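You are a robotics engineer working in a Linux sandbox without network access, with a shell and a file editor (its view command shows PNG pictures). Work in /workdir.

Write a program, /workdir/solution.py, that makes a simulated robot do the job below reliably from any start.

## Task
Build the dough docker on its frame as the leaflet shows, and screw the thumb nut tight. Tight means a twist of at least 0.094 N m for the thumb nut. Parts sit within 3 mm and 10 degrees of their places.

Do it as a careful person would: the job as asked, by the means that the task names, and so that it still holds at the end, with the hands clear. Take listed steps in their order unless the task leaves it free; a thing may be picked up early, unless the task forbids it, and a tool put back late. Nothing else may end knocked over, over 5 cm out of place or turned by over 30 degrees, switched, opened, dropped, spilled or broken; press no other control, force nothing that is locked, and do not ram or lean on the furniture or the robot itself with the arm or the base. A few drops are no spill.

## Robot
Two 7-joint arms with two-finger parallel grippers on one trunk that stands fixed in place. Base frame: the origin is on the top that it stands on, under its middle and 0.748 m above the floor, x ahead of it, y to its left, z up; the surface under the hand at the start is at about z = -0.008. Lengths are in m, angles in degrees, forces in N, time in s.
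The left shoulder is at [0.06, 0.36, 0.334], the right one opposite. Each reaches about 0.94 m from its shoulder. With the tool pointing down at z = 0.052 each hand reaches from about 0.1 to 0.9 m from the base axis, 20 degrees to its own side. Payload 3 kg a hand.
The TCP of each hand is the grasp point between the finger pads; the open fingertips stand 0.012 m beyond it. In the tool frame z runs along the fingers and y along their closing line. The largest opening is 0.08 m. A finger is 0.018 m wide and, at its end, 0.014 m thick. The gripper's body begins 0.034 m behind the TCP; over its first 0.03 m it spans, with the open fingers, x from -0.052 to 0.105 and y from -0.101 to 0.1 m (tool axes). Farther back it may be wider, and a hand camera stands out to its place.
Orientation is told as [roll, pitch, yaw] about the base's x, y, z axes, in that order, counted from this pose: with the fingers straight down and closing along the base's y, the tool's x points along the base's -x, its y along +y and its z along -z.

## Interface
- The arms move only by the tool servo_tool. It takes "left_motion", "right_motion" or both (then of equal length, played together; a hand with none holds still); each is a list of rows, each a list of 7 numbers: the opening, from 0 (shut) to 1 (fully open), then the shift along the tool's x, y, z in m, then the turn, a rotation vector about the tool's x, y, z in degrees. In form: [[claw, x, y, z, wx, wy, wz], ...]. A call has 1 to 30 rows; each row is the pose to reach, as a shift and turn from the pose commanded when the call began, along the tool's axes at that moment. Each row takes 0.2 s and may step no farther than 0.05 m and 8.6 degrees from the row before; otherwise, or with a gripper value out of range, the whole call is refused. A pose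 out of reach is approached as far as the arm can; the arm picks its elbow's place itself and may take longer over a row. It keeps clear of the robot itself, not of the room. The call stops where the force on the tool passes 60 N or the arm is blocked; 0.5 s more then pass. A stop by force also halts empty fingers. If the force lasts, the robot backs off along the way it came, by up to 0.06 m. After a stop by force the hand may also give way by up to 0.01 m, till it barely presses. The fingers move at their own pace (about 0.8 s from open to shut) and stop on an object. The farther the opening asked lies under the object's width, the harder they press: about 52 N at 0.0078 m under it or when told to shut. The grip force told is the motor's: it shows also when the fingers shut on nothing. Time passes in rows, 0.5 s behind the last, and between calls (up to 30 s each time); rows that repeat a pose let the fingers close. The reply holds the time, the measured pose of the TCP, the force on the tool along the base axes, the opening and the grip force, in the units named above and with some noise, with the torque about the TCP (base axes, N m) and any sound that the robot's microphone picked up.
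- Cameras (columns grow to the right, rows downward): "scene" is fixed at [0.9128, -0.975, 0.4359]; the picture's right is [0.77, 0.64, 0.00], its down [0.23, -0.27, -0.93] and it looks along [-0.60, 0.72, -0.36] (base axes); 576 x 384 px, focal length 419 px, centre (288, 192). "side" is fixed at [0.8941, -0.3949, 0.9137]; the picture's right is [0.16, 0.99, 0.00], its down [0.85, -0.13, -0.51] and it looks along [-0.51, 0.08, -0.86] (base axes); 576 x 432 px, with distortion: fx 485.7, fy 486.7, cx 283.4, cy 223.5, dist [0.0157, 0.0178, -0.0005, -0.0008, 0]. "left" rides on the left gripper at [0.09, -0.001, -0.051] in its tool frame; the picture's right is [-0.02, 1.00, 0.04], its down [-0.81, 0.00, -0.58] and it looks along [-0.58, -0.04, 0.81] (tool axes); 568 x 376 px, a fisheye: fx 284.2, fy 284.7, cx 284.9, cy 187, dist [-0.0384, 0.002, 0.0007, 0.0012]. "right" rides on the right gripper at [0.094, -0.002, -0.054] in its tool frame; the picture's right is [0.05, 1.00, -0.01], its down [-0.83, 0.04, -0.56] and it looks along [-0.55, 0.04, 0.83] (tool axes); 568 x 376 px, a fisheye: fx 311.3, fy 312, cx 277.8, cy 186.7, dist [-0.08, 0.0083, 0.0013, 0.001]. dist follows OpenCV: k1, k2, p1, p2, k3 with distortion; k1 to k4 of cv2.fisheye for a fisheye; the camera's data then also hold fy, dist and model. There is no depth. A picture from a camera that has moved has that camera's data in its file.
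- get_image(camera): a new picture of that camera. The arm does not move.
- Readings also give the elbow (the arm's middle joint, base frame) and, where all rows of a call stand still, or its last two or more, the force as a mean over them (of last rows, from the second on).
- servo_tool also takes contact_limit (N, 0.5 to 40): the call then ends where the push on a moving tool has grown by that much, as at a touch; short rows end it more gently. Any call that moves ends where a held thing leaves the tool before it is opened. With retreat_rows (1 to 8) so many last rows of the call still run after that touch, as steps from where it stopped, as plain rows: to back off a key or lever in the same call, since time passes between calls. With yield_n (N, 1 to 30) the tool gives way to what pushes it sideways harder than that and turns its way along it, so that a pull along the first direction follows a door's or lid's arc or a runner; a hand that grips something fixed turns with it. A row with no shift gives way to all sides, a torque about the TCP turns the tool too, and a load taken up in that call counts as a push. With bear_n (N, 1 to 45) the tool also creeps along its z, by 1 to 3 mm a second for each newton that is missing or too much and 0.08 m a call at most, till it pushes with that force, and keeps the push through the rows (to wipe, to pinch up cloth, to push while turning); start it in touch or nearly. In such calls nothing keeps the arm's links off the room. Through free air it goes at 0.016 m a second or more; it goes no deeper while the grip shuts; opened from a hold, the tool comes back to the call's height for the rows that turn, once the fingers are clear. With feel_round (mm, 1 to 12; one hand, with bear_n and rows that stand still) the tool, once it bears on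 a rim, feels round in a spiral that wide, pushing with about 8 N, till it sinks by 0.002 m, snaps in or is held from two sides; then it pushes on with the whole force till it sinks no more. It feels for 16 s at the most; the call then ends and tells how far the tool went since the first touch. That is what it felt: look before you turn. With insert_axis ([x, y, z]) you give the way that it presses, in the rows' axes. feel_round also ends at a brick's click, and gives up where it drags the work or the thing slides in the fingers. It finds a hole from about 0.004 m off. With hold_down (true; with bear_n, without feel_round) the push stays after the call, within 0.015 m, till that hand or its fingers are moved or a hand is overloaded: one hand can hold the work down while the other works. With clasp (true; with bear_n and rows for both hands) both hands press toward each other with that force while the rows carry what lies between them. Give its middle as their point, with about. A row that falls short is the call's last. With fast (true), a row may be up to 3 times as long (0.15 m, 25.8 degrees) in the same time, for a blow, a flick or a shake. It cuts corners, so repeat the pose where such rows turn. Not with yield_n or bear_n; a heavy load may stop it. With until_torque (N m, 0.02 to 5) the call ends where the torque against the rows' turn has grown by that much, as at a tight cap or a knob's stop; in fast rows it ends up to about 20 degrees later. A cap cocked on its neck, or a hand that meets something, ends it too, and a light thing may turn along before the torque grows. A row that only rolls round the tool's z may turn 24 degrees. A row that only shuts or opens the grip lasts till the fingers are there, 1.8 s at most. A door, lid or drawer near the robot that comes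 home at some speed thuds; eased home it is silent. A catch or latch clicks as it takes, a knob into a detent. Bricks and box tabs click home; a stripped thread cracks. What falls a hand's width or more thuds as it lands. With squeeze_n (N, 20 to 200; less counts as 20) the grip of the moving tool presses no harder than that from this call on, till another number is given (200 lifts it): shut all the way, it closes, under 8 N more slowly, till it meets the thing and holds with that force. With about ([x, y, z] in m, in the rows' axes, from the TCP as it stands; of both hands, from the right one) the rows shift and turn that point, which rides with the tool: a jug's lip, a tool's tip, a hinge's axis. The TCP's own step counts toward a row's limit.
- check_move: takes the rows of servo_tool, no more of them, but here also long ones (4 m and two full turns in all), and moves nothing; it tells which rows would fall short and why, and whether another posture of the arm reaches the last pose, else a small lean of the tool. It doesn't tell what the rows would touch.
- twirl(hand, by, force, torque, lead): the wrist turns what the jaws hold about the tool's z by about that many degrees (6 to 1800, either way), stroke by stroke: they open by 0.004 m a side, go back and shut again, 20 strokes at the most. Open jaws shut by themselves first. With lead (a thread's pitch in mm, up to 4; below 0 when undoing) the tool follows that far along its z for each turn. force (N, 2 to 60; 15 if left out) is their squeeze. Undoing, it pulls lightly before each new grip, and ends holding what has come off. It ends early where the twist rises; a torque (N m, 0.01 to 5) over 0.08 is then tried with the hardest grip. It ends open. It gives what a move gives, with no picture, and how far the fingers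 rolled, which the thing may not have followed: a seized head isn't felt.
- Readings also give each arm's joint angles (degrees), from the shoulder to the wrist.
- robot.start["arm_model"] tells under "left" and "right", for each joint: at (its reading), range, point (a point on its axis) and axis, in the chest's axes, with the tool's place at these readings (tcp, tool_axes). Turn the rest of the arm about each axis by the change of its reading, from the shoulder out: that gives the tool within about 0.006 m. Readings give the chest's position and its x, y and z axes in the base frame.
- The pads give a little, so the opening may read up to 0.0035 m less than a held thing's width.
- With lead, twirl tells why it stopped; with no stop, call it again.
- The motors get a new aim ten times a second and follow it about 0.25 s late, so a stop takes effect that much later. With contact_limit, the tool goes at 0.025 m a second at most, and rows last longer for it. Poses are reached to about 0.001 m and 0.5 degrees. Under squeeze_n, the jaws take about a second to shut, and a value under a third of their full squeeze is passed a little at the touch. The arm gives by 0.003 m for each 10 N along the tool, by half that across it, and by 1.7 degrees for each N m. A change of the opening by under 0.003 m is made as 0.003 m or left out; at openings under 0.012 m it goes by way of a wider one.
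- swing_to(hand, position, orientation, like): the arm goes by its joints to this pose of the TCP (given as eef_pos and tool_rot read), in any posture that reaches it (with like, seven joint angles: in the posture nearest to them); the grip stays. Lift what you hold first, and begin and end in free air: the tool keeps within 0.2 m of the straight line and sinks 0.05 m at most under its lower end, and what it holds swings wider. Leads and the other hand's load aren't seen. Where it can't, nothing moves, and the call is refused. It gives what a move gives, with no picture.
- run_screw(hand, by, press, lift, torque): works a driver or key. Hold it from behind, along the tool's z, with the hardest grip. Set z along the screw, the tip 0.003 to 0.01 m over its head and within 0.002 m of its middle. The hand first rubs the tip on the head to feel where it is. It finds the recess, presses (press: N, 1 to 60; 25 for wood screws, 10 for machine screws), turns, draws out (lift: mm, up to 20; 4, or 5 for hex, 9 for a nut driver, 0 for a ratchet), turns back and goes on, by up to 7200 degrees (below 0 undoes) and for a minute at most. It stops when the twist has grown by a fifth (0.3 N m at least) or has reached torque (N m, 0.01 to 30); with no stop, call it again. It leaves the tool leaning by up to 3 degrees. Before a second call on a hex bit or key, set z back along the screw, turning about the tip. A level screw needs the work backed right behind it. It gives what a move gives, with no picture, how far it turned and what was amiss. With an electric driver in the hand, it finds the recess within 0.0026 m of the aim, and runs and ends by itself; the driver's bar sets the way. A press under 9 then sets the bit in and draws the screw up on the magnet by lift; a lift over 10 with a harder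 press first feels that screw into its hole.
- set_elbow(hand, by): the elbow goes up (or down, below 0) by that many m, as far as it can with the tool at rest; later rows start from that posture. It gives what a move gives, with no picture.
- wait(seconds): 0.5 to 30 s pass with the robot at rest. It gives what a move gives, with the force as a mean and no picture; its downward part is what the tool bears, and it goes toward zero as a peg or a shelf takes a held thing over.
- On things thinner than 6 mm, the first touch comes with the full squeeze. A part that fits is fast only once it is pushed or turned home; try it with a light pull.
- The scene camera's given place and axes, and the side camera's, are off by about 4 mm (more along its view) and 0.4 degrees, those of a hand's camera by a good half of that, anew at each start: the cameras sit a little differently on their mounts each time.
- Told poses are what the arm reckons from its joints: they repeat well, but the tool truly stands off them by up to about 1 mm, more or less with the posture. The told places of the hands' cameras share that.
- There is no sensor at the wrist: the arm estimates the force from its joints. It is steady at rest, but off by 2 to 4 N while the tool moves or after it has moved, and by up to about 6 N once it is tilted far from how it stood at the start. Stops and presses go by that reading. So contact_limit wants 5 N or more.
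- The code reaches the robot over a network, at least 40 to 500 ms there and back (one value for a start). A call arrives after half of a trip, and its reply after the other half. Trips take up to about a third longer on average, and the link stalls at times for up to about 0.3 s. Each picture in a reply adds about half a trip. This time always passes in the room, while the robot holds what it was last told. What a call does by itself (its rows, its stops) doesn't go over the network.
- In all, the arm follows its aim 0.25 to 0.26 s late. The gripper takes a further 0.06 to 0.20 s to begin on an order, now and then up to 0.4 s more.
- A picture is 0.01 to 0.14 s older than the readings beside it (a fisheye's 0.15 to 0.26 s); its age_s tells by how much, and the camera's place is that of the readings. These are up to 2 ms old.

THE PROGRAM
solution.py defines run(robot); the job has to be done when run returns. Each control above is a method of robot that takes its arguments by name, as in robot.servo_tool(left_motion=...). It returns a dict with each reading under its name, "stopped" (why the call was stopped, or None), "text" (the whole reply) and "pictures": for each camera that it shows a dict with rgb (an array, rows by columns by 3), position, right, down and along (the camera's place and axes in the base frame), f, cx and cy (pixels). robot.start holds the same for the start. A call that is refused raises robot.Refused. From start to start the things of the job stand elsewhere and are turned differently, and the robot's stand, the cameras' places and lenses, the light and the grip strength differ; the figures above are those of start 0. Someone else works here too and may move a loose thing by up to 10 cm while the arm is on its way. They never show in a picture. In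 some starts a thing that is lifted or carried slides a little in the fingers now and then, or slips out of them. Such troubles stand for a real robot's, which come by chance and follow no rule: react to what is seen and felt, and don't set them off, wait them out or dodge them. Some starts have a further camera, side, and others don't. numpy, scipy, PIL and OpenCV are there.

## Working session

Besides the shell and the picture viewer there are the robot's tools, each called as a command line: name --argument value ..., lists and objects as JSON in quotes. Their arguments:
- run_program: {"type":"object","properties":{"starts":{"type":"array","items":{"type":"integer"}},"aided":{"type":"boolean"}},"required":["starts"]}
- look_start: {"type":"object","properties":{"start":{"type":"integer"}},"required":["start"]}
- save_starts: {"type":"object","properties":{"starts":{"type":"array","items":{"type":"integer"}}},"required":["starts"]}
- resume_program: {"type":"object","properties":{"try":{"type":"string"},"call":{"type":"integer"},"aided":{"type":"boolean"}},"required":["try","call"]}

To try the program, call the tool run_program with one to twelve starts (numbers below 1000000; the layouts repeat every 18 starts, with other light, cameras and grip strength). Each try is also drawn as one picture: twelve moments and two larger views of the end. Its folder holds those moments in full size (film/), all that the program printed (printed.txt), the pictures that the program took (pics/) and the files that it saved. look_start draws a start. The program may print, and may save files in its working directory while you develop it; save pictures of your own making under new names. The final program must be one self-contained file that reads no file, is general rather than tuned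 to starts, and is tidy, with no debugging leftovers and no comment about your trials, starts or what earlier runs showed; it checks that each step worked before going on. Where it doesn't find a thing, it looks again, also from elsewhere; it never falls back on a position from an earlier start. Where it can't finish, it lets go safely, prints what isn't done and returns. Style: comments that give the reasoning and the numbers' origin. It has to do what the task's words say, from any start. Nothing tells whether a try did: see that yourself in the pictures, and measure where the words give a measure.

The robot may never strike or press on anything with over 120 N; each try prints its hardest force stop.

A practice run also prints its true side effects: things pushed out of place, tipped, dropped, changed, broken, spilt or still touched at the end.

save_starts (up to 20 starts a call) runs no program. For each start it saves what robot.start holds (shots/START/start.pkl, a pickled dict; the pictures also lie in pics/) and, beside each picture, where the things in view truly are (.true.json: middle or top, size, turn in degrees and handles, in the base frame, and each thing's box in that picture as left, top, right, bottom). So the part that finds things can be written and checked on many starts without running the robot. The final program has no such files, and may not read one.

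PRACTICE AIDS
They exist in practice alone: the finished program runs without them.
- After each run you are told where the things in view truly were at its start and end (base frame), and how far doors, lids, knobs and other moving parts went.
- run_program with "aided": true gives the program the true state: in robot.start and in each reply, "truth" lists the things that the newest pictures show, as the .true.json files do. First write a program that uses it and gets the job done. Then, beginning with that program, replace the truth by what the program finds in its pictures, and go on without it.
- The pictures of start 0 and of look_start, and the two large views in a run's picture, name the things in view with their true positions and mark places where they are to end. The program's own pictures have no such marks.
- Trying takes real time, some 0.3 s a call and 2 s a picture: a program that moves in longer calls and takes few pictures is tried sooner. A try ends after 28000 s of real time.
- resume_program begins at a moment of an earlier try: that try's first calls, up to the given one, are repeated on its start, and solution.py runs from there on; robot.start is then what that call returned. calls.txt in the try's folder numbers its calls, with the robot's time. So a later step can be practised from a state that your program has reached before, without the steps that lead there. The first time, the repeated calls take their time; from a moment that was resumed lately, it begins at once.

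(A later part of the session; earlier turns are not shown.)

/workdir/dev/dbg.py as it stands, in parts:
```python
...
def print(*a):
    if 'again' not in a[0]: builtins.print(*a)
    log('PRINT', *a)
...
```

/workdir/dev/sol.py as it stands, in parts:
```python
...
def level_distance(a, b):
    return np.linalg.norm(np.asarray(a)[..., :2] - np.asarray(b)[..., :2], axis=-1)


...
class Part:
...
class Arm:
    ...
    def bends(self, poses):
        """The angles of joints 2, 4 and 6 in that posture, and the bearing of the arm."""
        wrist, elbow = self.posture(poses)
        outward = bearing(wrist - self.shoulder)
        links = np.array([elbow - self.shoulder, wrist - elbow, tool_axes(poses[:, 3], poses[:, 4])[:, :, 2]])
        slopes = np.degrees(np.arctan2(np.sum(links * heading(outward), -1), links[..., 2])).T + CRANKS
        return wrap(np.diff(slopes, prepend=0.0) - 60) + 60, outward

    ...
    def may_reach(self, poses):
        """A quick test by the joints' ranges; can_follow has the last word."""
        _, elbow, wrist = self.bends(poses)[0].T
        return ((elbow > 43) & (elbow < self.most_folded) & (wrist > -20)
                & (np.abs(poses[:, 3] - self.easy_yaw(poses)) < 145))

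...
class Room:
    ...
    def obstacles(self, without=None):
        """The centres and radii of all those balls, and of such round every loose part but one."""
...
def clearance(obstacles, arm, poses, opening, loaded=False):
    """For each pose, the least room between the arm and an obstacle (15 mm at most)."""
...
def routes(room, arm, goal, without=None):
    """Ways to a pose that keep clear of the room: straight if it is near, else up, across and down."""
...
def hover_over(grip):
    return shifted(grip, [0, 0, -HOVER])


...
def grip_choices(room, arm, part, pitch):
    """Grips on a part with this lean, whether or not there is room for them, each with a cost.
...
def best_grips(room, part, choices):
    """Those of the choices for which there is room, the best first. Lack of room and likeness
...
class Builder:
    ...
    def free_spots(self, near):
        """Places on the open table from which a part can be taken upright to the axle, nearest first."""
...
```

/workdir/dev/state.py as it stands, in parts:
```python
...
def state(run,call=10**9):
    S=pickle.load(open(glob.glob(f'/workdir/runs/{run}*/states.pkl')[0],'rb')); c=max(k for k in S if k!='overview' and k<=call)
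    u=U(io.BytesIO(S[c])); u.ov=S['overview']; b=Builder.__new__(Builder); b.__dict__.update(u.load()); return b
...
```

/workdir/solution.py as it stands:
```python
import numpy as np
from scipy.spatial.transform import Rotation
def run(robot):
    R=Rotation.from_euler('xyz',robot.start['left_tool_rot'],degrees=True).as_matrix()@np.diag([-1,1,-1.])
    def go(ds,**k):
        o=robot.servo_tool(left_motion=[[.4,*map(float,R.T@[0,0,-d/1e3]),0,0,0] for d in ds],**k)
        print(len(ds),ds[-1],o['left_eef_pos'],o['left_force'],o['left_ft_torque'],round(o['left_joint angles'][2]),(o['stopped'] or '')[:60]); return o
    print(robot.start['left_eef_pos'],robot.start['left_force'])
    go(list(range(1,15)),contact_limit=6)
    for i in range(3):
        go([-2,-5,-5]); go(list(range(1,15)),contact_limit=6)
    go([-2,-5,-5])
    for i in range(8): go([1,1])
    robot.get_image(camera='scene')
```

```bash
cd /workdir/dev; cat src/70_room.py src/60_arm.py
```

```text
# ---------------------------------------------------------------------------
# Keeping clear of the room. The robot avoids only itself, so the hand, wrist
# and forearm are tested here against all that the cameras have found.
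# ---------------------------------------------------------------------------

# The right hand as boxes in the tool frame (measured in the fixed cameras' pictures); the left is its mirror.
HAND_BOXES = np.array([
    [(-0.022, -0.103, -0.100), (0.022, 0.103, -0.034)],     # palm
    [(-0.053, -0.023, -0.076), (-0.020, 0.023, -0.037)],    # the box on its back
    [(0.072, -0.020, -0.080), (0.110, 0.020, -0.050)],      # camera
    [(0.078, -0.020, -0.050), (0.102, 0.020, -0.041)],      # its lowest edge
    [(-0.036, -0.020, -0.100), (0.085, 0.020, -0.062)],     # its bracket
    [(-0.034, -0.090, -0.140), (0.034, 0.000, -0.100)],     # the bulge on the arm's last link
    [(-0.012, 0.000, -0.130), (0.012, 0.103, -0.100)],      # the plug opposite
    [(-0.044, -0.044, -0.290), (0.044, 0.044, -0.100)]])    # that link
HOVER = 0.06        # back from a grip; from here the hand's camera looks straight at the part
CARRY = 0.235       # over the table: a held part passes the tallest axle by 3 cm
ROOMY = 0.01        # to spare under way, where that can be had
LEANS = (-25, -19, -13, -7, 0, 8, 15, 22, 29, 36, 43)       # any farther, camera or box would meet the table


class Room:
    """All that is known of the bench."""

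    def __init__(self, shoulders):
        self.shoulders = shoulders
        self.table_z = -0.005   # till it is measured: the robot stands within about 1 cm of the top
        self.frame = self.leaflet = self.wall = None
        self.loose = []         # parts on the table
        self.stacked = []       # kinds on the axle; the nut counts once it is tight
        self.nut_on = False

    def stack_top(self):
        return self.table_z + self.frame.scale * (COLLAR_TOP + sum(kind.height for kind in self.stacked))

    def set_table(self, z):
        self.table_z = z
        for place in [self.frame.foot] + [part.place for part in self.loose]:
            place[2] = z

    def fixtures(self):
        """All but the table and the loose parts, as groups of balls: (centres, radius).
        The radii include a margin for how well each thing's place is known."""
        groups = [(filled((0, 0, 0), (0, 0, 0.09), 0.015), 0.052),          # the mast between the arms
                  (filled((-0.04, 0, 0.11), (0.04, 0, 0.11), 0.02), 0.04),
                  (np.linspace((0, 0, 0.12), (-0.06, 0, 0.6), 25), 0.03)]
        for shoulder in self.shoulders:                                     # each arm's plate and column
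            foot = at_height(shoulder, self.table_z)
            groups += [(foot + filled((-0.15, -0.09, 0.005), (0.094, 0.09, 0.005), 0.014), 0.011),
                       (foot + filled((-0.06, 0, 0.03), (0, 0, 0.09), 0.03), 0.075),
                       (filled(foot + 0.12 * UP, shoulder, 0.03), 0.075)]
        k = self.frame.scale
        rod = filled((0, 0, COLLAR_TOP), (0, 0, AXLE_TOP), 0.006)
        kit = [(filled((first + 0.003, 0.003 - half, top - 0.003),          # the stand's plate and rim
                       (STAND_TO - 0.003, half - 0.003, top - 0.003), 0.0055), 0.004)
               for first, half, top in ((STAND_FROM, STAND_HALF_WIDTH, STAND_HEIGHT),
                                        (RIM_FROM, RIM_HALF_WIDTH, RIM_HEIGHT))]
        kit += [(filled((0.151, -0.015, 0.03), (0.163, 0.015, 0.097), 0.008), 0.008),         # the cradle
                (filled((0.058, 0, 0.03), (0.058, 0, HANDLE_HEIGHT), 0.006), 0.012),          # the fork
                (filled((0.066, 0, HANDLE_HEIGHT), (HANDLE_TO - 0.007, 0, HANDLE_HEIGHT), 0.006), 0.015),
                (rod, 0.008), (rod[-1:], 0.021 if self.nut_on else 0.01)]                     # the axle
        kit += [(point + 0.019 * heading(np.arange(0, 360, 20)), 0.01) for point in rod
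                if self.table_z + k * point[2] < self.stack_top() - 0.001]
        groups += [(placed(k * centres, self.frame.foot, self.frame.yaw), radius) for centres, radius in kit]
        foot, facing, width = self.leaflet
        up, across = filled((0, -0.5), (1, 0.5), 0.04).T
        card = np.stack([-LEAFLET_DEPTH * up, across, LEAFLET_HEIGHT * up], 1)
        flap = np.stack([-1.25 * LEAFLET_DEPTH * up, across, 0 * up], 1)
        groups.append((placed(width * np.vstack([card, flap]), foot, facing), 0.012))
        wall = filled((0, -0.9, 0), (0, 0.9, 1.0), 0.05)
        duct = filled((0.05, -0.9, 0.19), (0.05, 0.9, 0.28), 0.045)
        groups.append((placed(np.vstack([wall, duct]), *self.wall), 0.04))
        return groups

    def obstacles(self, without=None):
        """The centres and radii of all those balls, and of such round every loose part but one."""
        rims = [(part.place + self.frame.scale * (part.kind.radius * heading(np.arange(0, 360, 20))
                                                  + part.kind.height * UP), 0.001)
                for part in self.loose if part is not without]
        groups = self.fixtures() + rims
        return (np.vstack([centres for centres, _ in groups]),
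                np.hstack([np.full(len(centres), radius) for centres, radius in groups]))

    def note_parts(self, views):
        """Bring the list of loose parts up to date with these pictures."""
        for centres, radius in self.fixtures():
            for view in views:
                view.hide_balls(centres, radius)
        cameras = np.array([view.position[:2] for view in views])
        seen = find_parts(views, self.table_z, self.frame.scale,
                          np.maximum(cameras.min(0) - 0.5, BENCH_LOW), np.minimum(cameras.max(0) + 0.5, BENCH_HIGH))
        unseen = list(self.loose)
        pairs = [(level_distance(part.place, new.place), part, new) for part in unseen for new in seen]
        for distance, part, new in sorted(pairs, key=lambda pair: pair[0]):
            if part.kind is new.kind and distance < part.kind.radius + 0.012 and part in unseen and new in seen:
                part.place = new.place
                unseen.remove(part)
                seen.remove(new)
        for part in unseen:     # it is gone if bare wood shows in its place
            if wood_share(views, self.table_z, part.place + part.kind.height / 2 * UP, part.kind.face) > 0.85:
                self.loose.remove(part)
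        self.loose += seen


def clearance(obstacles, arm, poses, opening, loaded=False):
    """For each pose, the least room between the arm and an obstacle (15 mm at most)."""
    points, margins = obstacles
    inner = opening / 2
    fingers = np.array([[(-0.009, inner, -0.006), (0.009, inner + 0.015, FINGERTIP)],
                        [(-0.011, inner, -0.034), (0.011, inner + 0.029, -0.006)]])
    load = np.array([[(-inner, -inner / 2, 0), (inner, inner / 2, FINGERTIP)]])
    boxes = np.vstack([HAND_BOXES * [1, arm.sense, 1], fingers, fingers * [1, -1, 1], load[:int(loaded)]])
    middles, halves = boxes.mean(1), np.abs(boxes[:, 1] - boxes[:, 0]) / 2
    result = []
    for pose, axes, (balls, radii) in zip(poses, tool_axes(poses[:, 3], poses[:, 4]), arm.forearm(poses)):
        room = (cdist(balls, points) - radii[:, None] - margins).min()
        local = (points - pose[:3]) @ axes
        near = (np.abs(local - [0.03, 0, -0.14]) - margins[:, None] < [0.1, 0.12, 0.17]).all(1)
        outside = np.abs(local[near, None] - middles) - halves
        gaps = np.linalg.norm(np.maximum(outside, 0), axis=2) + np.minimum(outside.max(2), 0)
        result.append((gaps.min(1) - margins[near]).min(initial=min(room, 0.015)))
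    return np.array(result)


def routes(room, arm, goal, without=None):
    """Ways to a pose that keep clear of the room: straight if it is near, else up, across and down."""
    obstacles = room.obstacles(without)

    def margin(way):
        """The least room along a way. What an end lacks is excused near that end."""
        poses = steps_between([way[0], *way], 0.015, 8.0)
        in_reach = arm.may_reach(poses)
        if not in_reach[in_reach.argmax():].all():      # it may begin at the end of a joint's range
            return -np.inf
        spare = clearance(obstacles, arm, poses, max(arm.width, arm.opening), arm.opening == 0)
        gain = 0.002 * np.arange(-1, len(poses) - 1)
        excused = np.minimum(min(spare[0], 0) + gain, gain[::-1] if way[-1] is goal else np.inf)
        return spare[spare < excused].min(initial=ROOMY)

    def ways_up(pose, z):
        """Ways to an upright pose at this height: straight up if the arm can, or slanting off to any side."""
        reach = np.clip(level_distance(pose, arm.shoulder), 0.30, 0.76)
        over = at_height(arm.shoulder + reach * heading(bearing(pose[:3] - arm.shoulder)), max(z, pose[2]))
        yaw = np.clip(pose[3], arm.easy_yaw(over) - 144, arm.easy_yaw(over) + 144)
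        yield [pose, pose_at(over, yaw)]
        for far, side in lattice([0.04, 0.1, 0.16], np.arange(0, 360, 45)):
            top = pose_at(over + far * heading(side), yaw)
            yield [pose, top]
            yield [pose, pose_at(pose[:3] + far * heading(side) + 0.02 * UP, *pose[3:]), top]
            yield [pose, pose_at(top, *pose[3:]), top]

    def roomiest(ways):
        best, most = None, -0.001
        for way in ways:
            if (spare := margin(way)) >= ROOMY:
                return way
            if spare > most:
                best, most = way, spare
        return best

    def round_the_shoulder(a, b, wider):
        ends = np.array([a, b])[:, :3]
        reach = np.linspace(*level_distance(ends, arm.shoulder), 5) + wider * np.array([0, 1, 1, 1, 0])
        poses = np.linspace(a, b, 5)
        poses[:, :2] = (arm.shoulder + reach[:, None] * heading(np.linspace(*bearing(ends - arm.shoulder), 5)))[:, :2]
        return poses

    near = np.linalg.norm(goal[:3] - arm.pose[:3]) < 0.15 and abs(goal[3] - arm.pose[3]) < 65
    if near and margin([arm.pose, goal]) >= ROOMY:
        yield [goal]
    for height in (CARRY, CARRY + 0.1):
        up, down = (roomiest(ways_up(pose, room.table_z + height)) for pose in (arm.pose, goal))
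        if up and down:
            a, b = up[-1], down[-1]
            for across in ([a, b], round_the_shoulder(a, b, 0.0), round_the_shoulder(a, b, -0.08)):
                if margin(across) >= ROOMY / 2:
                    yield [*up[1:], *across[1:-1], *down[::-1]]


def grip_pose(place, yaw, pitch):
    """The pose that grips a part here, with the fingers' lowest corner 1 mm over the table."""
    lean = np.radians(abs(pitch))
    return pose_at(place + (FINGERTIP * np.cos(lean) + FINGER_HALF_WIDTH * np.sin(lean) + 0.001) * UP, yaw, pitch)


def hover_over(grip):
    return shifted(grip, [0, 0, -HOVER])


def opening_for(kind):
    """7 mm to spare at either side of a part."""
    return 2 * kind.radius + 0.014


@dataclass
class Grip:
    arm: Arm
    pose: np.ndarray
    opening: float


def grip_choices(room, arm, part, pitch):
    """Grips on a part with this lean, whether or not there is room for them, each with a cost.

    The lean is about the fingers' closing line, so the pads stay upright; it lets the hand
    stand away from the handle, the leaflet or the arm's own base. For more room still, the hand
    may stop short of the part's middle, or stand aside and sweep it in with one finger.
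    """
    middle = arm.easy_yaw(part.place)
    if part.spikes is None:     # these include the yaws that fit best beside the stand
        yaws = middle + wrap(room.frame.yaw - middle, 15) + span(150, 15)
    else:
        # A pad holds a disc firmly by two of its twelve spikes. For shifting it one spike will
        # do, and a pad that leans far is too narrow down there for two.
        phases = (15,) if pitch == 0 else (0, 15) if abs(pitch) < 20 else (0,)
        yaws = np.hstack([middle + wrap(part.spikes + phase - middle, 30) + span(150, 30) for phase in phases])
    shorts = (0.0, 0.003, 0.006) if pitch and part.kind is not DISC else (0.0,)
    asides = span((FULL_OPENING - opening_for(part.kind)) / 2, 0.01)
    for yaw, short, aside in lattice(yaws, shorts, asides):
        pose = grip_pose(part.place + short * np.sign(pitch) * heading(yaw) + aside * heading(yaw + 90), yaw, pitch)
        cost = (500 * (short + abs(aside)) + 0.05 * abs(pitch)
                + 0.01 * abs(yaw - middle) + 0.015 * abs(yaw - arm.pose[3]))
        yield cost, Grip(arm, pose, opening_for(part.kind) + 2 * abs(aside))


def best_grips(room, part, choices):
    """Those of the choices for which there is room, the best first. Lack of room and likeness
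    to a grip that failed add to the cost, so a choice is only tested once it is the cheapest."""
    obstacles = room.obstacles(part)

    @cache
    def tightness(index):
        grip = choices[index][1]
        way_in = np.linspace(grip.pose, hover_over(grip.pose), 5)
        if not grip.arm.may_reach(way_in).all():
            return np.inf
        for poses in (way_in[:1], way_in):      # most fail at the grip itself
            if (spare := clearance(obstacles, grip.arm, poses, grip.opening).min()) < -0.001:
                return np.inf
        _, elbow, wrist = grip.arm.bends(way_in)[0].T
        strain = max(elbow.max() - 170, 0) + max(-15 - wrist.min(), 0)      # near the joints' stops
        return 2e5 * max(0.011 - spare, 0) ** 2 + 3 * strain

    def doubt(grip):
        return sum(16 if abs(grip.pose[3] - old.pose[3]) < 25 else 4 for old in part.tried
                   if old.arm is grip.arm and abs(grip.pose[4] - old.pose[4]) < 10)

    queue = sorted((cost, index) for index, (cost, _) in enumerate(choices))
    while queue:
        least, index = heapq.heappop(queue)
        cost, grip = choices[index]
        total = cost + tightness(index) + doubt(grip)
        if total <= least:
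            yield grip
        elif total < np.inf:
            heapq.heappush(queue, (total, index))


# ---------------------------------------------------------------------------
# The arms. A pose is [x, y, z, yaw, pitch]; its yaw is not wrapped, so that it
# also tells how far the wrist is wound.
# ---------------------------------------------------------------------------

FULL_OPENING = 0.08
FINGERTIP, FINGER_HALF_WIDTH = 0.0124, 0.009
# From the arm model: the wrist's middle lies behind the grasp point and beside the tool's axis.
WRIST_BACK, WRIST_ASIDE, UPPER_ARM, FOREARM = 0.207, 0.088, 0.3266, 0.3928
CRANKS = (-14.6, 12.1, 0.0)     # the links' own axes, against the lines from joint to joint


def pose_at(place, yaw, pitch=0.0):
    return np.array([*place[:3], yaw, pitch], float)


def shifted(pose, by):
    """The pose, moved along its own tool axes."""
    return pose_at(pose[:3] + tool_axes(*pose[3:]) @ by, *pose[3:])


def steps_between(poses, length, angle):
    """Poses along the lines from one pose to the next, no farther apart than this."""
    steps = []
    for a, b in zip(poses, poses[1:]):
        count = max(np.linalg.norm(b[:3] - a[:3]) / length, np.linalg.norm(b[3:] - a[3:]) / angle, 1)
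        steps.extend(np.linspace(a, b, int(np.ceil(count)) + 1)[1:])
    return np.array(steps)


class Arm:
    """One arm with its hand and camera."""

    def __init__(self, robot, side):
        self.robot, self.side = robot, side
        model = robot.start["arm_model"][side]
        self.shoulder = np.add(robot.start["chest position"], model["point"][0])
        self.sense = np.sign(model["axis"][0][2])       # one arm counts its turning joints the other way
        # The last joint turns against the first. This is its middle, as a yaw from the arm's own bearing.
        self.unwound = -self.sense * np.mean(model["range"][6])
        self.opening = FULL_OPENING     # as asked; self.width is as measured
        self.offset = None              # of the camera
        self.trim = np.zeros(3)         # what the axle has shown that camera to be off by
        self.parked = False
        self.most_folded = 180          # the elbow's angle
        self.note(robot.start)
        self.resync()
        camera = View(robot.start["pictures"][side])
        self.mount = (camera.position - self.tcp) @ self.tool, camera.axes @ self.tool

    def note(self, reply):
        self.tcp = np.array(reply[self.side + "_eef_pos"], float)
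        self.angles = np.array(reply[self.side + "_tool_rot"][::-1], float)
        self.tool = tool_axes(*self.angles)
        self.force = np.array(reply[self.side + "_force"], float)
        self.width = reply[self.side + "_grip_width"]
        self.joints = reply[self.side + "_joint angles"]
        self.stopped = reply.get("stopped")
        return reply

    def resync(self):
        """Rows count from the pose last commanded, which no reading gives: take the measured one for it."""
        wound = bearing(self.tcp - self.shoulder) - self.sense * self.joints[6]
        self.pose = pose_at(self.tcp, wound + wrap(self.angles[0] - wound), self.angles[1])
        self.aimed_axes = self.tool

    def easy_yaw(self, place):
        """The yaw that leaves the wrist in the middle of its range at this place."""
        return bearing(place[..., :3] - self.shoulder) + self.unwound

    def posture(self, poses):
        """Where the wrist and the elbow stand at these poses, with the elbow up."""
        along = tool_axes(poses[:, 3], poses[:, 4])[:, :, 2]
        behind = poses[:, :3] - WRIST_BACK * along
        inward = heading(bearing(self.shoulder - behind))
        wrist = behind + WRIST_ASIDE * unit(inward - np.sum(inward * along, 1, keepdims=True) * along)
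        line = wrist - self.shoulder
        length = np.linalg.norm(line, axis=1, keepdims=True)
        ahead = np.clip((length ** 2 + UPPER_ARM ** 2 - FOREARM ** 2) / (2 * length), -UPPER_ARM, UPPER_ARM)
        upward = unit(UP - line * line[:, 2:] / length ** 2)
        return wrist, self.shoulder + ahead * unit(line) + np.sqrt(UPPER_ARM ** 2 - ahead ** 2) * upward

    def bends(self, poses):
        """The angles of joints 2, 4 and 6 in that posture, and the bearing of the arm."""
        wrist, elbow = self.posture(poses)
        outward = bearing(wrist - self.shoulder)
        links = np.array([elbow - self.shoulder, wrist - elbow, tool_axes(poses[:, 3], poses[:, 4])[:, :, 2]])
        slopes = np.degrees(np.arctan2(np.sum(links * heading(outward), -1), links[..., 2])).T + CRANKS
        return wrap(np.diff(slopes, prepend=0.0) - 60) + 60, outward

    def forearm(self, poses):
        """For each pose, the forearm and the wrist as balls: their centres and radii.

        They grow toward the elbow, which may have drifted by some 6 cm. The wrist's motor bulges
        out toward the other arm, and swings about the tool's axis when the arm is tightly folded.
        """
        radii = np.array([*np.linspace(0.12, 0.06, 6), 0.06, 0.06, 0.06, 0.06, 0.06])
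        for pose, wrist, elbow, fold in zip(poses, *self.posture(poses), self.bends(poses)[0][:, 1]):
            along = tool_axes(*pose[3:])[:, 2]
            behind = pose[:3] - WRIST_BACK * along
            bulge = wrist + 0.085 * self.sense * unit(np.cross(along, wrist - behind))
            swings = np.interp(fold, (160, 172), (10, 40)) * np.outer([-1, 0, 1], along)
            yield np.vstack([np.linspace(elbow, wrist, 6), (wrist + behind) / 2, 0.7 * bulge + 0.3 * elbow,
                             behind + turn_by(swings) @ (bulge - behind)]), radii

    def may_reach(self, poses):
        """A quick test by the joints' ranges; can_follow has the last word."""
        _, elbow, wrist = self.bends(poses)[0].T
        return ((elbow > 43) & (elbow < self.most_folded) & (wrist > -20)
                & (np.abs(poses[:, 3] - self.easy_yaw(poses)) < 145))

    def rows(self, poses):
        rows, turn = [], np.zeros(3)
        for pose in poses:
            nearest = Rotation.from_matrix(self.aimed_axes.T @ tool_axes(*pose[3:])).as_rotvec(degrees=True)
            # Past half a turn, the short way round would wind the wrist the wrong way.
            turn = min((nearest, nearest - 360 * unit(nearest)), key=lambda way: np.linalg.norm(way - turn))
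            shift = self.aimed_axes.T @ (pose[:3] - self.pose[:3])
            rows.append([float(value) for value in (self.opening / FULL_OPENING, *shift, *turn)])
        return {self.side + "_motion": rows}

    def can_follow(self, poses):
        """Whether the robot says that the arm gets through these poses, clear of itself."""
        steps = steps_between([self.pose, *poses], 0.12, 45)
        steps = steps[np.linspace(0, len(steps) - 1, min(len(steps), 30)).round().astype(int)]
        return "every row is in reach" in self.robot.check_move(**self.rows(steps))["text"]

    def move(self, *poses, step=0.045, **options):
        """Go through these poses. True if the hand got there without being stopped."""
        steps = steps_between([self.pose, *poses, poses[-1]], step, 8.0)
        for batch in np.array_split(steps, -(-len(steps) // 21)):       # 21 rows stay under half a turn
            self.note(self.robot.servo_tool(**self.rows(batch), **options))
            self.pose, self.aimed_axes = batch[-1], tool_axes(*batch[-1, 3:])
            short = (np.linalg.norm(self.tcp - self.pose[:3]) > 0.006
                     or np.linalg.norm(self.tool - self.aimed_axes) > 0.08)
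            if self.stopped or short:
                self.resync()
                return False
        return True

    def straighten(self):
        """With the hand upright and at rest, bring the elbow back to where posture() has it.
        Rows let the upper arm twist, which would take the elbow sideways into the room."""
        if abs(self.joints[2]) < 15:
            return
        ((shoulder, elbow, wrist),), (outward,) = self.bends(self.pose[None])
        like = [self.sense * outward, shoulder, 0, elbow, 0, wrist, self.sense * (outward - self.pose[3])]
        with suppress(self.robot.Refused):
            self.note(self.robot.swing_to(hand=self.side, position=self.pose[:3].tolist(),
                                          orientation=[0, 0, float(wrap(self.pose[3]))],
                                          like=[float(angle) for angle in like]))
            self.resync()

    def set_fingers(self, opening, **options):
        """Open or shut the fingers with the hand at rest."""
        self.opening = float(np.clip(opening, 0.0, FULL_OPENING))
        return self.note(self.robot.servo_tool(**self.rows([self.pose] * 3), **options))

    def picture(self):
        """A picture with the hand's place and axes. These follow from the camera's, which are
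        newer than the last move's readings: the hand settles by another half millimetre."""
        time.sleep(0.35)    # a picture is up to 0.26 s older than the place that is told with it
        picture = self.robot.get_image(camera=self.side)["pictures"][self.side]
        self.tool = np.transpose([picture[axis] for axis in ("right", "down", "along")]) @ self.mount[1]
        self.tcp = picture["position"] - self.tool @ self.mount[0]
        return picture, self.tcp, self.tool

    def look(self):
        return hand_view(*self.picture(), self.width, self.offset)
```

```bash
cd /workdir/dev; cat src/10_geometry.py src/50_measure.py; cat dbg.py state.py sum.sh build.py; cat t_plan4.py; ls ../ ; ls ../runs 2>/dev/null | tail -20
```

```text
import heapq
import time
from contextlib import suppress
from dataclasses import dataclass, field
from functools import cache, partial
from itertools import islice

import cv2
import numpy as np
from scipy import ndimage
from scipy.spatial.distance import cdist
from scipy.spatial.transform import Rotation

UP = np.array([0.0, 0.0, 1.0])              # in the base frame
AHEAD = np.array([0.0, 0.0, 1.0])           # in the tool frame: along the fingers
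TOOL_DOWN = np.diag([-1.0, 1.0, -1.0])      # the tool's axes at roll = pitch = yaw = 0


class GiveUp(Exception):
    """The job cannot be finished; the text says why."""


class Retry(Exception):
    """A step did not work and is to be tried afresh; the text says what was amiss."""


# ---------------------------------------------------------------------------
# Geometry
# ---------------------------------------------------------------------------

def wrap(angle, period=360.0):
    """The angle, brought as near to zero as whole periods allow."""
    return (angle + period / 2) % period - period / 2


def heading(angle):
    """Level unit vector(s) at this angle from the base's x."""
    a = np.radians(angle)
    return np.stack([np.cos(a), np.sin(a), np.zeros_like(a)], -1)


def bearing(v):
    return np.degrees(np.arctan2(v[..., 1], v[..., 0]))


def level_distance(a, b):
    return np.linalg.norm(np.asarray(a)[..., :2] - np.asarray(b)[..., :2], axis=-1)


def unit(v):
    return v / np.maximum(np.linalg.norm(v, axis=-1, keepdims=True), 1e-9)


def at_height(p, z):
    return np.array([p[0], p[1], z])


def tool_axes(yaw, pitch=0.0, roll=0.0):
    """The tool's axes as columns. A pitch above zero raises the hand's camera side."""
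    angles = np.stack(np.broadcast_arrays(roll, pitch, yaw), -1)
    return Rotation.from_euler("xyz", angles, degrees=True).as_matrix() @ TOOL_DOWN


def slope(axes):
    """How far the last of these axes leans from the upright."""
    return np.degrees(np.arccos(min(axes[2, 2], 1.0)))


def turn_by(rotvec):
    return Rotation.from_rotvec(rotvec, degrees=True).as_matrix()


def lattice(*axes):
    """Every combination of the given values, one to a row."""
    return np.stack(np.meshgrid(*axes, indexing="ij"), -1).reshape(-1, len(axes)).astype(float)


def span(half, step):
    """Evenly spaced values from -half to half."""
    return np.linspace(-half, half, 2 * int(round(half / step)) + 1)


def filled(low, high, step):
    """Points all through a box, at most this far apart."""
    return lattice(*[np.linspace(a, b, int(np.ceil((b - a) / step)) + 1) for a, b in zip(low, high)])


def placed(points, origin, yaw):
    """Points given in a thing's own level axes, in the base frame."""
    return origin + points @ turn_by(yaw * UP).T


# ---------------------------------------------------------------------------
# Measuring things from near by
# ---------------------------------------------------------------------------

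def measure_frame(views, frame):
    """The frame's outline, which also gives the table's height and the kit's size."""
    def shaft(eye):
        return rod_edges(eye, 0.045 * UP, 0.155 * UP, AXLE_RADIUS, 40)

    axes = turn_by(frame.yaw * UP)
    axle = fit_shape(views, shaft, frame.foot, axes, 1.0, trials(span(0.012, 0.0005), span(0.012, 0.0005)),
                     shift=(0.001, 0.001, 0))
    return fit_shape(views, frame_edges, axle.place, axes, 1.0,
                     trials(z=span(0.012, 0.001), yaw=span(4, 0.5), scale=span(0.08, 0.005)),
                     shift=(0.001, 0.001, 0.002), turn=(0, 0, 1), size=0.01)


def measure_part(view, part, scale):
    """A part on the table. The first of the fit's axes points along a spike."""
    turns = span(13.5, 3) if part.kind is DISC else (0,)
    return fit_shape([view], partial(part_edges, part.kind), part.place, np.eye(3), scale,
                     trials(span(0.011, 0.0008), span(0.011, 0.0008), yaw=turns),
                     shift=(0.002, 0.002, 0), turn=(0, 0, 3 * (part.kind is DISC)), size=0.02)


def measure_tip(views, frame, bare):
    """The axle's tip. The frame has about a degree of play in its stand, so the tip wanders."""
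    return fit_shape(views, partial(tip_edges, length=min(bare - 0.002, 0.04)), frame.tip, np.eye(3), frame.scale,
                     trials(span(0.005, 0.0004), span(0.005, 0.0004), span(0.003, 0.001)),
                     shift=(0.001, 0.001, 0.001), turn=(0.5, 0.5, 0))


def measure_held(view, kind, foot, scale):
    """A part in the upright hand, whose foot is expected at this place in the tool frame."""
    axes = view.tool @ TOOL_DOWN

    def edges(eye):     # a disc is held between its spikes
        between = turn_by(15 * UP)
        return part_edges(kind, eye @ between) @ between.T

    return fit_shape([view], edges, view.tcp + view.tool @ foot, axes, scale,
                     trials(x=span(0.012, 0.0003), pitch=span(20, 4)),
                     shift=(0.002, 0.0005, 0.0002), turn=(1, 5, 2), size=0.01)


def measure_nut(views, frame):
    """The nut, anywhere on the thread."""
    return fit_shape(views, partial(part_edges, NUT), frame.tip - 0.007 * UP, np.eye(3), frame.scale,
                     trials(span(0.009, 0.0006), span(0.009, 0.0006), span(0.009, 0.00075)),
                     shift=(0.001, 0.001, 0.001), turn=(1, 1, 0))


def measure_stacked(views, kind, frame, foot_z):
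    """A part on the axle, with its foot at this height or, if it has stuck on the way, higher.
    The frame may have slid a little toward its handle."""
    share = (foot_z - frame.foot[2]) / (frame.tip[2] - frame.foot[2])
    place = frame.foot + share * (frame.tip - frame.foot)
    changes = trials(x=0.002 + span(0.003, 0.001), z=np.arange(-0.005, frame.tip[2] - foot_z, 0.001),
                     yaw=span(13.5, 3) if kind is DISC else (0,))
    return fit_shape(views, partial(part_edges, kind), place, turn_by(frame.yaw * UP), frame.scale, changes,
                     shift=(0.0006, 0.0006, 0.003), turn=(0, 0, 3 * (kind is DISC)))


# ---- dev only: logging ----
import pickle, time, traceback, builtins
np.set_printoptions(precision=1, suppress=True, linewidth=200)
LOG = open('log.txt', 'w'); REC = []; STATE = {'truth': None, 'n': 0, 't': 0, 'calls': 0}
def log(*a): builtins.print('[%d %.0f]' % (STATE['calls'], STATE['t']), *a, file=LOG, flush=True)
def print(*a):
    if 'again' not in a[0]: builtins.print(*a)
    log('PRINT', *a)
def mm(v): return np.asarray(v) * 1e3
class Spy:
    def __init__(s, r): s.r = r; s.start = r.start; s.Refused = r.Refused
    def __getattr__(s, name):
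        f = getattr(s.r, name)
        def g(**k):
            try: o = f(**k)
            except s.Refused as e: log('  REFUSED', name, str(e)[:300]); STATE['calls'] += 1; raise
            STATE['calls'] += 1; STATE['t'] = o.get('t', STATE['t'])
            if name == 'get_image': STATE['truth'] = o.get('truth')
            if name == 'check_move':
                if 'every row' not in o['text']: log('  check', o['text'][:230].replace('\n', ' '))
            elif name != 'get_image':
                extra = [l for l in o['text'].split('\n') if l and not l.startswith(('left', 'right', 'chest', 't:'))]
                side = k.get('hand') or ('left' if 'left_motion' in k else 'right')
                opts = {a: b for a, b in k.items() if 'motion' not in a}
                sh = np.array([.06, .36 * (1 if side == 'left' else -1), .334]); e = abs((np.array(o[side + '_elbow']) - sh) @ heading(bearing(np.array(o[side + '_eef_pos']) - .207 * tool_axes(*o[side + '_tool_rot'][::-1])[:, 2] - sh) + 90))
                STATE['elbow'] = max(STATE.get('elbow', (0,)), (round(float(e), 3), STATE['calls']))
                if e > .08: log('  ELBOW', side, round(e, 3), o[side + '_joint angles'])
                if name == 'swing_to' and not o['stopped']: log('  swing' + ('' if abs(o[side + '_joint angles'][2]) < 5 else ' BAD %s %s' % (o[side + '_joint angles'], np.array(k['like']))))
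                elif o['stopped'] or name != 'servo_tool' or any('heard' in l for l in extra) or 'bear_n' in k:
                    log(' ', name, opts, mm(o[side + '_eef_pos']), 'F', o[side + '_force'], 'T', o[side + '_ft_torque'], 'w', o[side + '_grip_width'], *([[k for k in o if 'rolled' in k]] if name == 'twirl' else []), 'touch' if 'as much as was asked' in str(o['stopped']) else ' | '.join(extra)[:400])
            if name == 'twirl' and 'fingers rolled' not in o: o['fingers rolled'] = float(o['text'].split('fingers rolled:')[1].split()[0])
            return o
        return g
_View = View.__init__
def _vi(s, picture, tcp=None, tool=None):
    _View(s, picture, tcp, tool); s.picture = picture; s.truth = STATE['truth']; s.opening = s.offset = None; s.call = STATE['calls']
View.__init__ = _vi
_hv = hand_view
def hand_view(picture, tcp, tool, opening, offset):
    v = _hv(picture, tcp, tool, opening, offset); v.opening = opening; v.offset = offset; return v
def pack(a):
    if isinstance(a, View): return ('VIEW', a.picture, a.tcp, a.tool, a.opening, a.offset, a.truth, a.call)
    if isinstance(a, list): return [pack(b) for b in a]
    if isinstance(a, np.ndarray): return a.copy()
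    if isinstance(a, Kind): return ('KIND', a.name)
    if isinstance(a, (Part, Frame, Fit)): return (type(a).__name__, {k: [] if k == 'tried' else pack(v) for k, v in vars(a).items()})
    return a
def near_truth(view, name, place):
    ts = [t for t in view.truth or [] if t['name'] == name]
    return min(ts, key=lambda t: np.linalg.norm(np.array(t['centre']) - place)) if ts else None
def spy_fn(name):
    f = globals()[name]
    def g(*a):
        rec = pack(list(a)); r = f(*a); REC.append((name, rec, pack(r)))
        v = a[0][-1] if isinstance(a[0], list) else a[0]; more = ''
        if name in ('measure_part', 'measure_held', 'measure_stacked', 'measure_nut'):
            kind = a[1].kind if name == 'measure_part' else NUT if name == 'measure_nut' else a[1]; t = near_truth(v, kind.name, r.place + kind.height / 2 * UP); more = kind.name
            if t: more += ' true-fit %s tilt %s' % (mm(at_height(t['centre'], t['foot_top_z'][0]) - r.place), t['tilt']) + (' dyaw %.1f' % wrap(t['yaw'] - bearing(r.axes[:, 0]) + 15 * (name == 'measure_held'), 30) if kind is DISC else '')
        if name == 'measure_held': more += ' exp %s got %s rot %s' % (mm(a[2]), mm((r.place - v.tcp) @ v.tool), Rotation.from_matrix((v.tool @ TOOL_DOWN).T @ r.axes).as_rotvec(degrees=True))
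        if name == 'measure_nut':
            fr = near_truth(v, 'docker frame', r.place); more += ' depth %.1f' % mm(a[1].tip[2] - r.place[2])
            if t and fr: more += ' TRUE depth %.1f yaw %s frame yaw %s tilt %s' % (mm(fr['foot_top_z'][1] - t['foot_top_z'][0]), t['yaw'], fr['yaw'], fr['tilt'])
        if name == 'measure_stacked': more += ' dz %.1f yaw %.1f' % (mm(r.place[2] - a[3]), wrap(bearing(r.axes[:, 0]) - a[2].yaw, 30))
        if name in ('measure_frame', 'measure_tip'):
            t = near_truth(v, 'docker frame', r.place)
            if t:
                k = t['size'][0] / .2105; more = 'true-fit %s k %.3f dyaw %.1f tilt %s' % (mm(at_height(np.array(t['centre']) - heading(t['yaw']) * .0958 * k, t['foot_top_z'][1] - (name == 'measure_frame') * .176 * k) - r.place), k, wrap(t['yaw'] - bearing(r.axes[:, 0])) * (name == 'measure_frame'), t['tilt'])
        log(name[8:], mm(r.place), 'k %.3f share %.2f' % (r.scale, r.share), more)
        return r
    globals()[name] = g
for _n in [n for n in list(globals()) if n.startswith('measure_')]: spy_fn(_n)
_np = Room.note_parts
def _note(s, views, *a):
    before = list(s.loose); REC.append(('note_parts', pack([views, s.frame, before, s.stacked]), (s.table_z, s.leaflet, s.wall))); r = _np(s, views, *a)
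    for p in s.loose:
        if p not in before:
            ts = [t for t in (near_truth(v, p.kind.name, p.place) for v in views) if t]
            e = min([level_distance(t['centre'], p.place) for t in ts], default=9)
            if before or e > .01: log('  new', p.kind.name, mm(p.place[:2]), 'err %.0f' % mm(e))
    for p in before:
        if p not in s.loose: log('  gone', p.kind.name, mm(p.place[:2]))
    if not before: log('  parts', [sum(p.kind is k for p in s.loose) for k in KINDS])
    return r
Room.note_parts = _note
_reach = Builder.reach
def _r(s, part):
    g = _reach(s, part); arm, grip = g.arm, g.pose
    log('reach', part.kind.name, arm.side, mm(grip[:3]), grip[3:], 'aside %.0f spare %.1f' % (mm(g.opening - opening_for(part.kind)) / 2, mm(clearance(s.room.obstacles(part), arm, np.linspace(grip, hover_over(grip), 5), g.opening).min())))
    return g
Builder.reach = _r
_mv = Arm.move
def _m(s, *p, **k):
    r = _mv(s, *p, **k); e = s.tcp - p[-1][:3]
    if not s.stopped and (not r or np.linalg.norm(e) > .004): log('  SHORT', r, mm(e), s.joints)
    return r
Arm.move = _m
_add = Builder.add
def _a(s, kind):
    log('ADD', len(s.room.stacked), kind.name)
    st = dict(vars(s)); st.pop('robot'); st['overview'] = [pack(v) for v in s.overview]
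    rs = [a.robot for a in s.arms]
    for a in s.arms: a.robot = None
    STATES[STATE['calls']] = dumps(st)
    for a, r in zip(s.arms, rs): a.robot = r
    return _add(s, kind)
Builder.add = _a
STATES = {}
import io
class P(pickle.Pickler):
    def persistent_id(s, o):
        if isinstance(o, Kind): return ('K', o.name)
        if isinstance(o, type) and o.__name__ in ('Arm', 'Room', 'Part', 'Frame', 'Hold', 'Fit', 'Grip'): return ('C', o.__name__)
        if isinstance(o, list) and o and isinstance(o[0], tuple) and o[0][0:1] == ('VIEW',): STATES['overview'] = o; return ('O', '')
def dumps(o):
    b = io.BytesIO(); P(b).dump(o); return b.getvalue()
_run = run
def run(robot):
    t0 = time.time()
    try: _run(Spy(robot))
    except Exception: log(traceback.format_exc()); raise
    finally:
        pickle.dump(REC, open('rec.pkl', 'wb')); pickle.dump(STATES, open('states.pkl', 'wb')); log('worst elbow', STATE.get('elbow')); log('END real %.0f cpu %.0f' % (time.time() - t0, time.process_time()))
_lu = Builder.line_up
def _l(s):
    m = _lu(s); STATE['meeting'] = m; a = s.held.arm; log('over', mm((a.tcp - m[:3]) @ a.tool)); return m
Builder.line_up = _l
from rec import *; import io,sol,glob
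class U(pickle.Unpickler):
    def persistent_load(s,p):
        if p[0]=='K': return [k for k in KINDS if k.name==p[1]][0]
        if p[0]=='C': return getattr(sol,p[1])
        return unpack(s.ov)
def state(run,call=10**9):
    S=pickle.load(open(glob.glob(f'/workdir/runs/{run}*/states.pkl')[0],'rb')); c=max(k for k in S if k!='overview' and k<=call)
    u=U(io.BytesIO(S[c])); u.ov=S['overview']; b=Builder.__new__(Builder); b.__dict__.update(u.load()); return b
def nearest(room,arm,pose,opening):
    P,R=room.obstacles(); i=np.argsort(np.linalg.norm(P-pose[:3],axis=1)); 
    while len(i)>1:
        a,b=np.array_split(i,2); i=min((a,b),key=lambda j:clearance((P[j],R[j]),arm,pose[None],opening)[0])
    return P[i[0]]*1e3,R[i[0]]
#!/bin/bash
for d in /workdir/runs/$1_start*; do echo -n "${d##*start}: "; grep PRINT $d/log.txt | cut -d' ' -f4- | sed 's/Trying again: //; s/the //g; s/spiked //; s/end bush/bush/; s/thumb //; s/ in fingers//; s/Still to be.*//; s/Done:.*/DONE/' | sort | uniq -c | awk '{$1=$1; printf "%s ", $0}'; grep -c ELBOW $d/log.txt; done
import glob,sys
src=''.join(open(f).read() for f in sorted(glob.glob('/workdir/dev/src/*.py'))).rstrip()+'\n'
open('/workdir/dev/sol.py','w').write(src)
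if len(sys.argv)>1:
    extra='' if sys.argv[1]=='final' else '\n\n'+''.join(open('/workdir/dev/'+f).read() for f in sys.argv[1:])
    open('/workdir/solution.py','w').write(src+extra)
from sol import *; from truth import *; import sys,time
exec(open('truthroom.py').read())
class Rb: pass
def setup(s):
    d,th=load(s if s!=1 else 19); r=Rb(); r.start=d; b=Builder(r); room=b.room=room_from_truth(th); room.frame.tip=room.frame.foot+room.frame.scale*AXLE_TOP*UP
    b.arms.sort(key=lambda a:level_distance(a.shoulder,room.frame.foot))
    for a in b.arms:
        if (a.shoulder-room.wall[0])@heading(room.wall[1])<.5: a.most_folded=145
        reach=min(level_distance(a.tcp,a.shoulder),.38); pl=at_height(a.shoulder+reach*heading(bearing(a.tcp-a.shoulder)),.79-reach); a.pose=pose_at(pl,a.easy_yaw(pl)); a.tcp=pl
    return b
Arm.can_follow=lambda s,p:True
def fol(s,arm,way): arm.pose=way[-1]; arm.tcp=way[-1][:3]; s.way=way
Builder.follow=fol
def tryout(b,p,homes):
    room=b.room; res=[]
    for a,h in zip(b.arms,homes):
        g0=sorted(grips(room,a,p,[0]),key=lambda e:e[0])
        gs=g0 if g0 and g0[0][0]<8 else sorted(g0+[(c+7,g) for c,g in grips(room,a,p,LEANS)],key=lambda e:e[0])
        for i,(c,g) in enumerate(gs):
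            a.pose=h; a.opening=a.width=opening_for(p.kind)
            w=next(routes(room,a,hover_over(g),p),None)
            if w is None: continue
            a.pose=hover_over(g); a.opening=0; a.width=p.kind.gripped
            w2=next(routes(room,a,pose_at(room.frame.tip+.06*UP,a.easy_yaw(room.frame.tip)),p),None)
            res.append('%d/%.0f #%d w%d %s'%(g[4],c,i,len(w),'NOEXIT' if w2 is None else len(w2))); break
        else: res.append('-%d'%len(gs)); continue
        break
    return res
if __name__=='__main__':
  for s in range(18):
    b=setup(s); t0=time.time()
    for a in b.arms: b.park(a)
    homes=[a.pose for a in b.arms]; out=[]
    for p in b.room.loose:
        res=tryout(b,p,homes)
        if len(res)>1 or 'NOEXIT' in res[0] or '#0' not in res[0] or int(res[0].split('/')[1].split()[0])>17: out.append((*res,round(float(level_distance(p.place,b.arms[0].shoulder)),2),p.kind.name[-4:]))
    print(s,b.arms[0].side,[round(float(bearing(h[:3]-a.shoulder))) for a,h in zip(b.arms,homes)],out,'%.0fs'%(time.time()-t0),flush=True)
dev
pics
runs
shots
solution.py
start0
view
020_start128
020_start129
020_start133
021_start127
021_start128
021_start129
021_start133
022_start126
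022_start131
022_start132
022_start134
022_start136
022_start138
022_start139
022_start143
022_start145
022_start146
022_start147
022_start151
023_start134
```

```bash
cd /workdir/dev; cat truthroom.py; cat t_plan5.py; grep -n -v "check\|swing" ../runs/022_start131/log.txt | cut -c1-170 | grep -v "no room to set" | tail -14
```

```text
def room_from_truth(th):
    fr=[t for t in th if t['name']=='docker frame'][0]; lf=[t for t in th if t['name']=='leaflet'][0]
    z=lf['foot_top_z'][0]; k=fr['size'][0]/.2105
    room=Room([np.array([.06,y,.334]) for y in(.36,-.36)]); room.table_z=z; room.frame=Frame(at_height(np.array(fr['centre'])-heading(fr['yaw'])*.0958*k,z),fr['yaw'],k)
    fc=lf['yaw']-90; foot=at_height(np.array(lf['centre'])+heading(fc)*lf['size'][1]/2,z)
    room.leaflet=(foot,fc,lf['size'][0]); wf=round(fc/45)*45
    room.wall=(at_height(np.array(lf['centre'])-.14*heading(wf),z),wf)
    room.loose=[Part(K,at_height(t['centre'],z),t['yaw'] if K is DISC else None) for t in th for K in KINDS if K.name==t['name']]
    return room
from t_plan4 import *
def opts(b,p):
    return best_grips(b.room,p,[(c+7*(pitch!=0 or b.axle_yaw(a) is None)+10*(a is not b.arms[0]),g) for a in b.arms for pitch in LEANS for c,g in grip_choices(b.room,a,p,pitch)])
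def tryout(b,p,homes):
    room=b.room
    for a,h in zip(b.arms,homes): a.pose=h
    i=-1
    for i,g in enumerate(islice(opts(b,p),25)):
        a=g.arm; a.opening=a.width=g.opening
        w=next(routes(room,a,hover_over(g.pose),p),None)
        if w is None: continue
        sp=clearance(room.obstacles(p),a,np.linspace(g.pose,hover_over(g.pose),5),g.opening).min()
        a.pose=hover_over(g.pose); a.opening=0; a.width=p.kind.gripped
        w2=next(routes(room,a,pose_at(room.frame.tip+.06*UP,a.easy_yaw(room.frame.tip)) if a is b.arms[0] else pose_at(at_height(a.shoulder+[.4,0,0],.3),a.unwound),p),None)
        return dict(arm=b.arms.index(a),pitch=int(g.pose[4]),aside=round((g.opening-opening_for(p.kind))*500),spare=round(sp*1e3),i=i,exit=w2 is not None)
    return dict(none=i+1)
if __name__=='__main__':
  for s in range(int(sys.argv[1]),18,2):
    b=setup(s); t0=time.time()
    for a in b.arms: b.park(a)
    homes=[a.pose for a in b.arms]; out=[]
    for p in b.room.loose:
        r=tryout(b,p,homes)
        if 'none' in r or r['arm'] or r['aside'] or r['spare']<5 or r['i'] or not r['exit']: out.append(p.kind.name[-4:]+' '+' '.join('%s%s'%(k[:2],v) for k,v in r.items()))
    print(s,out,'%.0fs'%(time.time()-t0),flush=True)
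5:[32 58]   ELBOW left 0.219 [0.8, -49.8, 60.2, 159.3, 48.6, 62.2, -22.7]
7:[41 66] frame [389.  222.5  -8.3] k 1.061 share 0.44 true-fit [ 0.9 -0.6  1.7] k 1.055 dyaw -0.1 tilt 0
8:[41 66]   parts [2, 6, 5, 1]
9:[41 66] ADD 0 end bush
10:[43 84]   ELBOW left 0.145 [15.3, -61.4, -19.3, 149.7, -17.0, 90.3, -8.8]
12:[45 88]   ELBOW left 0.099 [-27.7, -41.0, -16.7, 110.2, -11.7, 109.4, -29.0]
15:[52 101] reach spacer right [331.3 251.8   6.8] [-27.9 -13. ] aside 0 spare 9.4
16:[53 101] part [336.9 251.   -8.3] k 1.063 share 0.94 spacer true-fit [ 0.1 -0.   0.3] tilt 0
17:[55 104] reach spacer right [331.6 253.8   6.8] [-27.9 -13. ] aside 0 spare 10.5
18:[56 104] part [337.  251.1  -8.3] k 1.067 share 0.97 spacer true-fit [ 0.  -0.1  0.3] tilt 0
19:[58 111]   servo_tool {'contact_limit': 6} [331.  253.5   6.3] F [-2.2, -2.1, 0.2] T [0.08, -0.07, 0.34] w 0.0333 touch
59:[61 116] PRINT Not done: the next end bush could not be fitted. Still to be fitted: end bush, spiked disc, spacer, spiked disc, spacer, spiked disc, spacer, spiked dis
60:[65 145] worst elbow (0.219, 32)
61:[65 145] END real 246 cpu 47
```

```bash
cd /workdir/dev; for s in 136 145 151; do echo == $s; grep "reach\|ADD" ../runs/022_start$s/log.txt | grep -v check | cut -c1-140 | tail -24 | head -9; done
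```

```text
== 136
[394 581] reach spiked disc right [169.6 106.2   5.1] [88.3  8. ] aside 0 spare 15.0
[397 583] reach spiked disc right [170.  106.1   5.1] [88.1  8. ] aside 0 spare 15.0
[412 605] reach spiked disc right [168.5 105.8   5.3] [88.3  8. ] aside 0 spare 14.7
[415 607] reach spiked disc right [169.2 105.9   5.3] [88.1  8. ] aside 0 spare 15.0
[430 628] reach spiked disc right [169.  106.2   5.4] [88.3  8. ] aside 0 spare 15.0
[433 630] reach spiked disc right [169.9 106.4   5.4] [88.4  8. ] aside 0 spare 15.0
[448 652] reach spiked disc right [169.4 106.1   5.7] [88.3  8. ] aside 0 spare 15.0
[451 654] reach spiked disc right [169.9 106.2   5.7] [88.1  8. ] aside 0 spare 15.0
[466 676] reach spiked disc right [168.5 105.7   5.6] [88.3  8. ] aside 0 spare 14.7
== 145
[305 460] reach spiked disc left [578.3 209.1  12. ] [-51.4   8. ] aside 0 spare 15.0
[308 462] reach spiked disc left [579.  208.5  12. ] [-51.5   8. ] aside 0 spare 15.0
[323 485] reach spiked disc left [578.  209.4  12. ] [-51.4   8. ] aside 0 spare 15.0
[326 488] reach spiked disc left [578.3 209.6  12. ] [-52.1   8. ] aside 0 spare 15.0
[341 510] reach spiked disc left [577.8 208.6  12.1] [-51.4   8. ] aside 0 spare 15.0
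[344 513] reach spiked disc left [577.7 208.7  12.1] [-51.2   8. ] aside 0 spare 15.0
[359 536] reach spiked disc left [578.4 208.9  12. ] [-51.4   8. ] aside 0 spare 15.0
[362 538] reach spiked disc left [578.5 209.1  12. ] [-51.5   8. ] aside 0 spare 15.0
[377 561] reach spiked disc left [577.8 209.7  12.2] [-51.4   8. ] aside 0 spare 15.0
== 151
[44 71] ADD 0 end bush
[49 93] reach end bush left [332.  370.4   7.2] [-96.1 -25. ] aside 0 spare 8.2
[52 96] reach end bush left [331.4 372.6   7.2] [-96.1 -25. ] aside 0 spare 9.1
[67 120] reach end bush left [374.8 470.4   5.3] [-96.1  -7. ] aside 0 spare 15.0
[82 142] reach end bush left [375.  471.3   5.4] [-96.1  -7. ] aside 0 spare 15.0
[97 165] reach end bush left [374.9 471.1   5.2] [-96.1  -7. ] aside 0 spare 15.0
[112 188] reach end bush left [375.1 471.1   5.3] [-96.1  -7. ] aside 0 spare 15.0
[127 210] reach end bush left [374.5 470.7   5.3] [-96.1  -7. ] aside 0 spare 15.0
[142 233] reach end bush left [374.5 470.6   5.1] [-96.1  -7. ] aside 0 spare 15.0
```

```bash
cd /workdir/dev; python3 build.py; cat > t_b.py <<'E'
from state import *
np.set_printoptions(precision=3,suppress=True,linewidth=200)
b=state('022_start131'); room=b.room
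print(room.frame.foot,room.frame.yaw,[a.side for a in b.arms],[a.most_folded for a in b.arms])
p=min(room.loose,key=lambda p:level_distance(p.place,[.337,.251,0])); room.loose.remove(p)
arm=b.arms[1]; arm.pose=hover_over(np.array([.3316,.2538,.0068,-27.9,-13])); arm.tcp=arm.pose[:3]; arm.opening=0; arm.width=.018
sp=b.free_spots(arm.tcp); print(len(sp)); 
for spot in sp[:120:3]:
    part=Part(p.kind,spot); ch=[(c,g) for c,g in grip_choices(room,arm,part,-13) if level_distance(g.pose,spot)<.001]
    gs=list(islice(best_grips(room,part,ch),2))
    print(spot[:2],round(level_distance(spot,arm.shoulder),2),len(ch),[(g.pose[3],next(routes(room,arm,hover_over(g.pose)),None) is not None) for g in gs])
print(arm.may_reach(arm.pose[None]),arm.bends(arm.pose[None]),clearance(room.obstacles(),arm,arm.pose[None],.018,True))
E
python3 t_b.py | cut -c1-150 | awk 'NR<14||NR>40'
```

```text
[ 0.389  0.223 -0.008] -132.91524848146435 ['left', 'right'] [180, 145]
123
[0.507 0.29 ] 0.79 21 []
[0.52  0.305] 0.81 21 []
[0.535 0.292] 0.81 21 []
[0.387 0.484] 0.91 21 []
[0.563 0.293] 0.82 21 []
[0.561 0.349] 0.87 21 []
[0.576 0.335] 0.87 21 []
[0.591 0.322] 0.86 21 []
[0.385 0.541] 0.96 21 []
[0.604 0.336] 0.88 21 []
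[0.398 0.555] 0.98 21 []
[ 0.228 -0.215] 0.22 21 []
[ 0.214 -0.23 ] 0.2 21 []
[ True] (array([[43.403, 95.799, 42.903]]), array([71.262])) [0.015]
```

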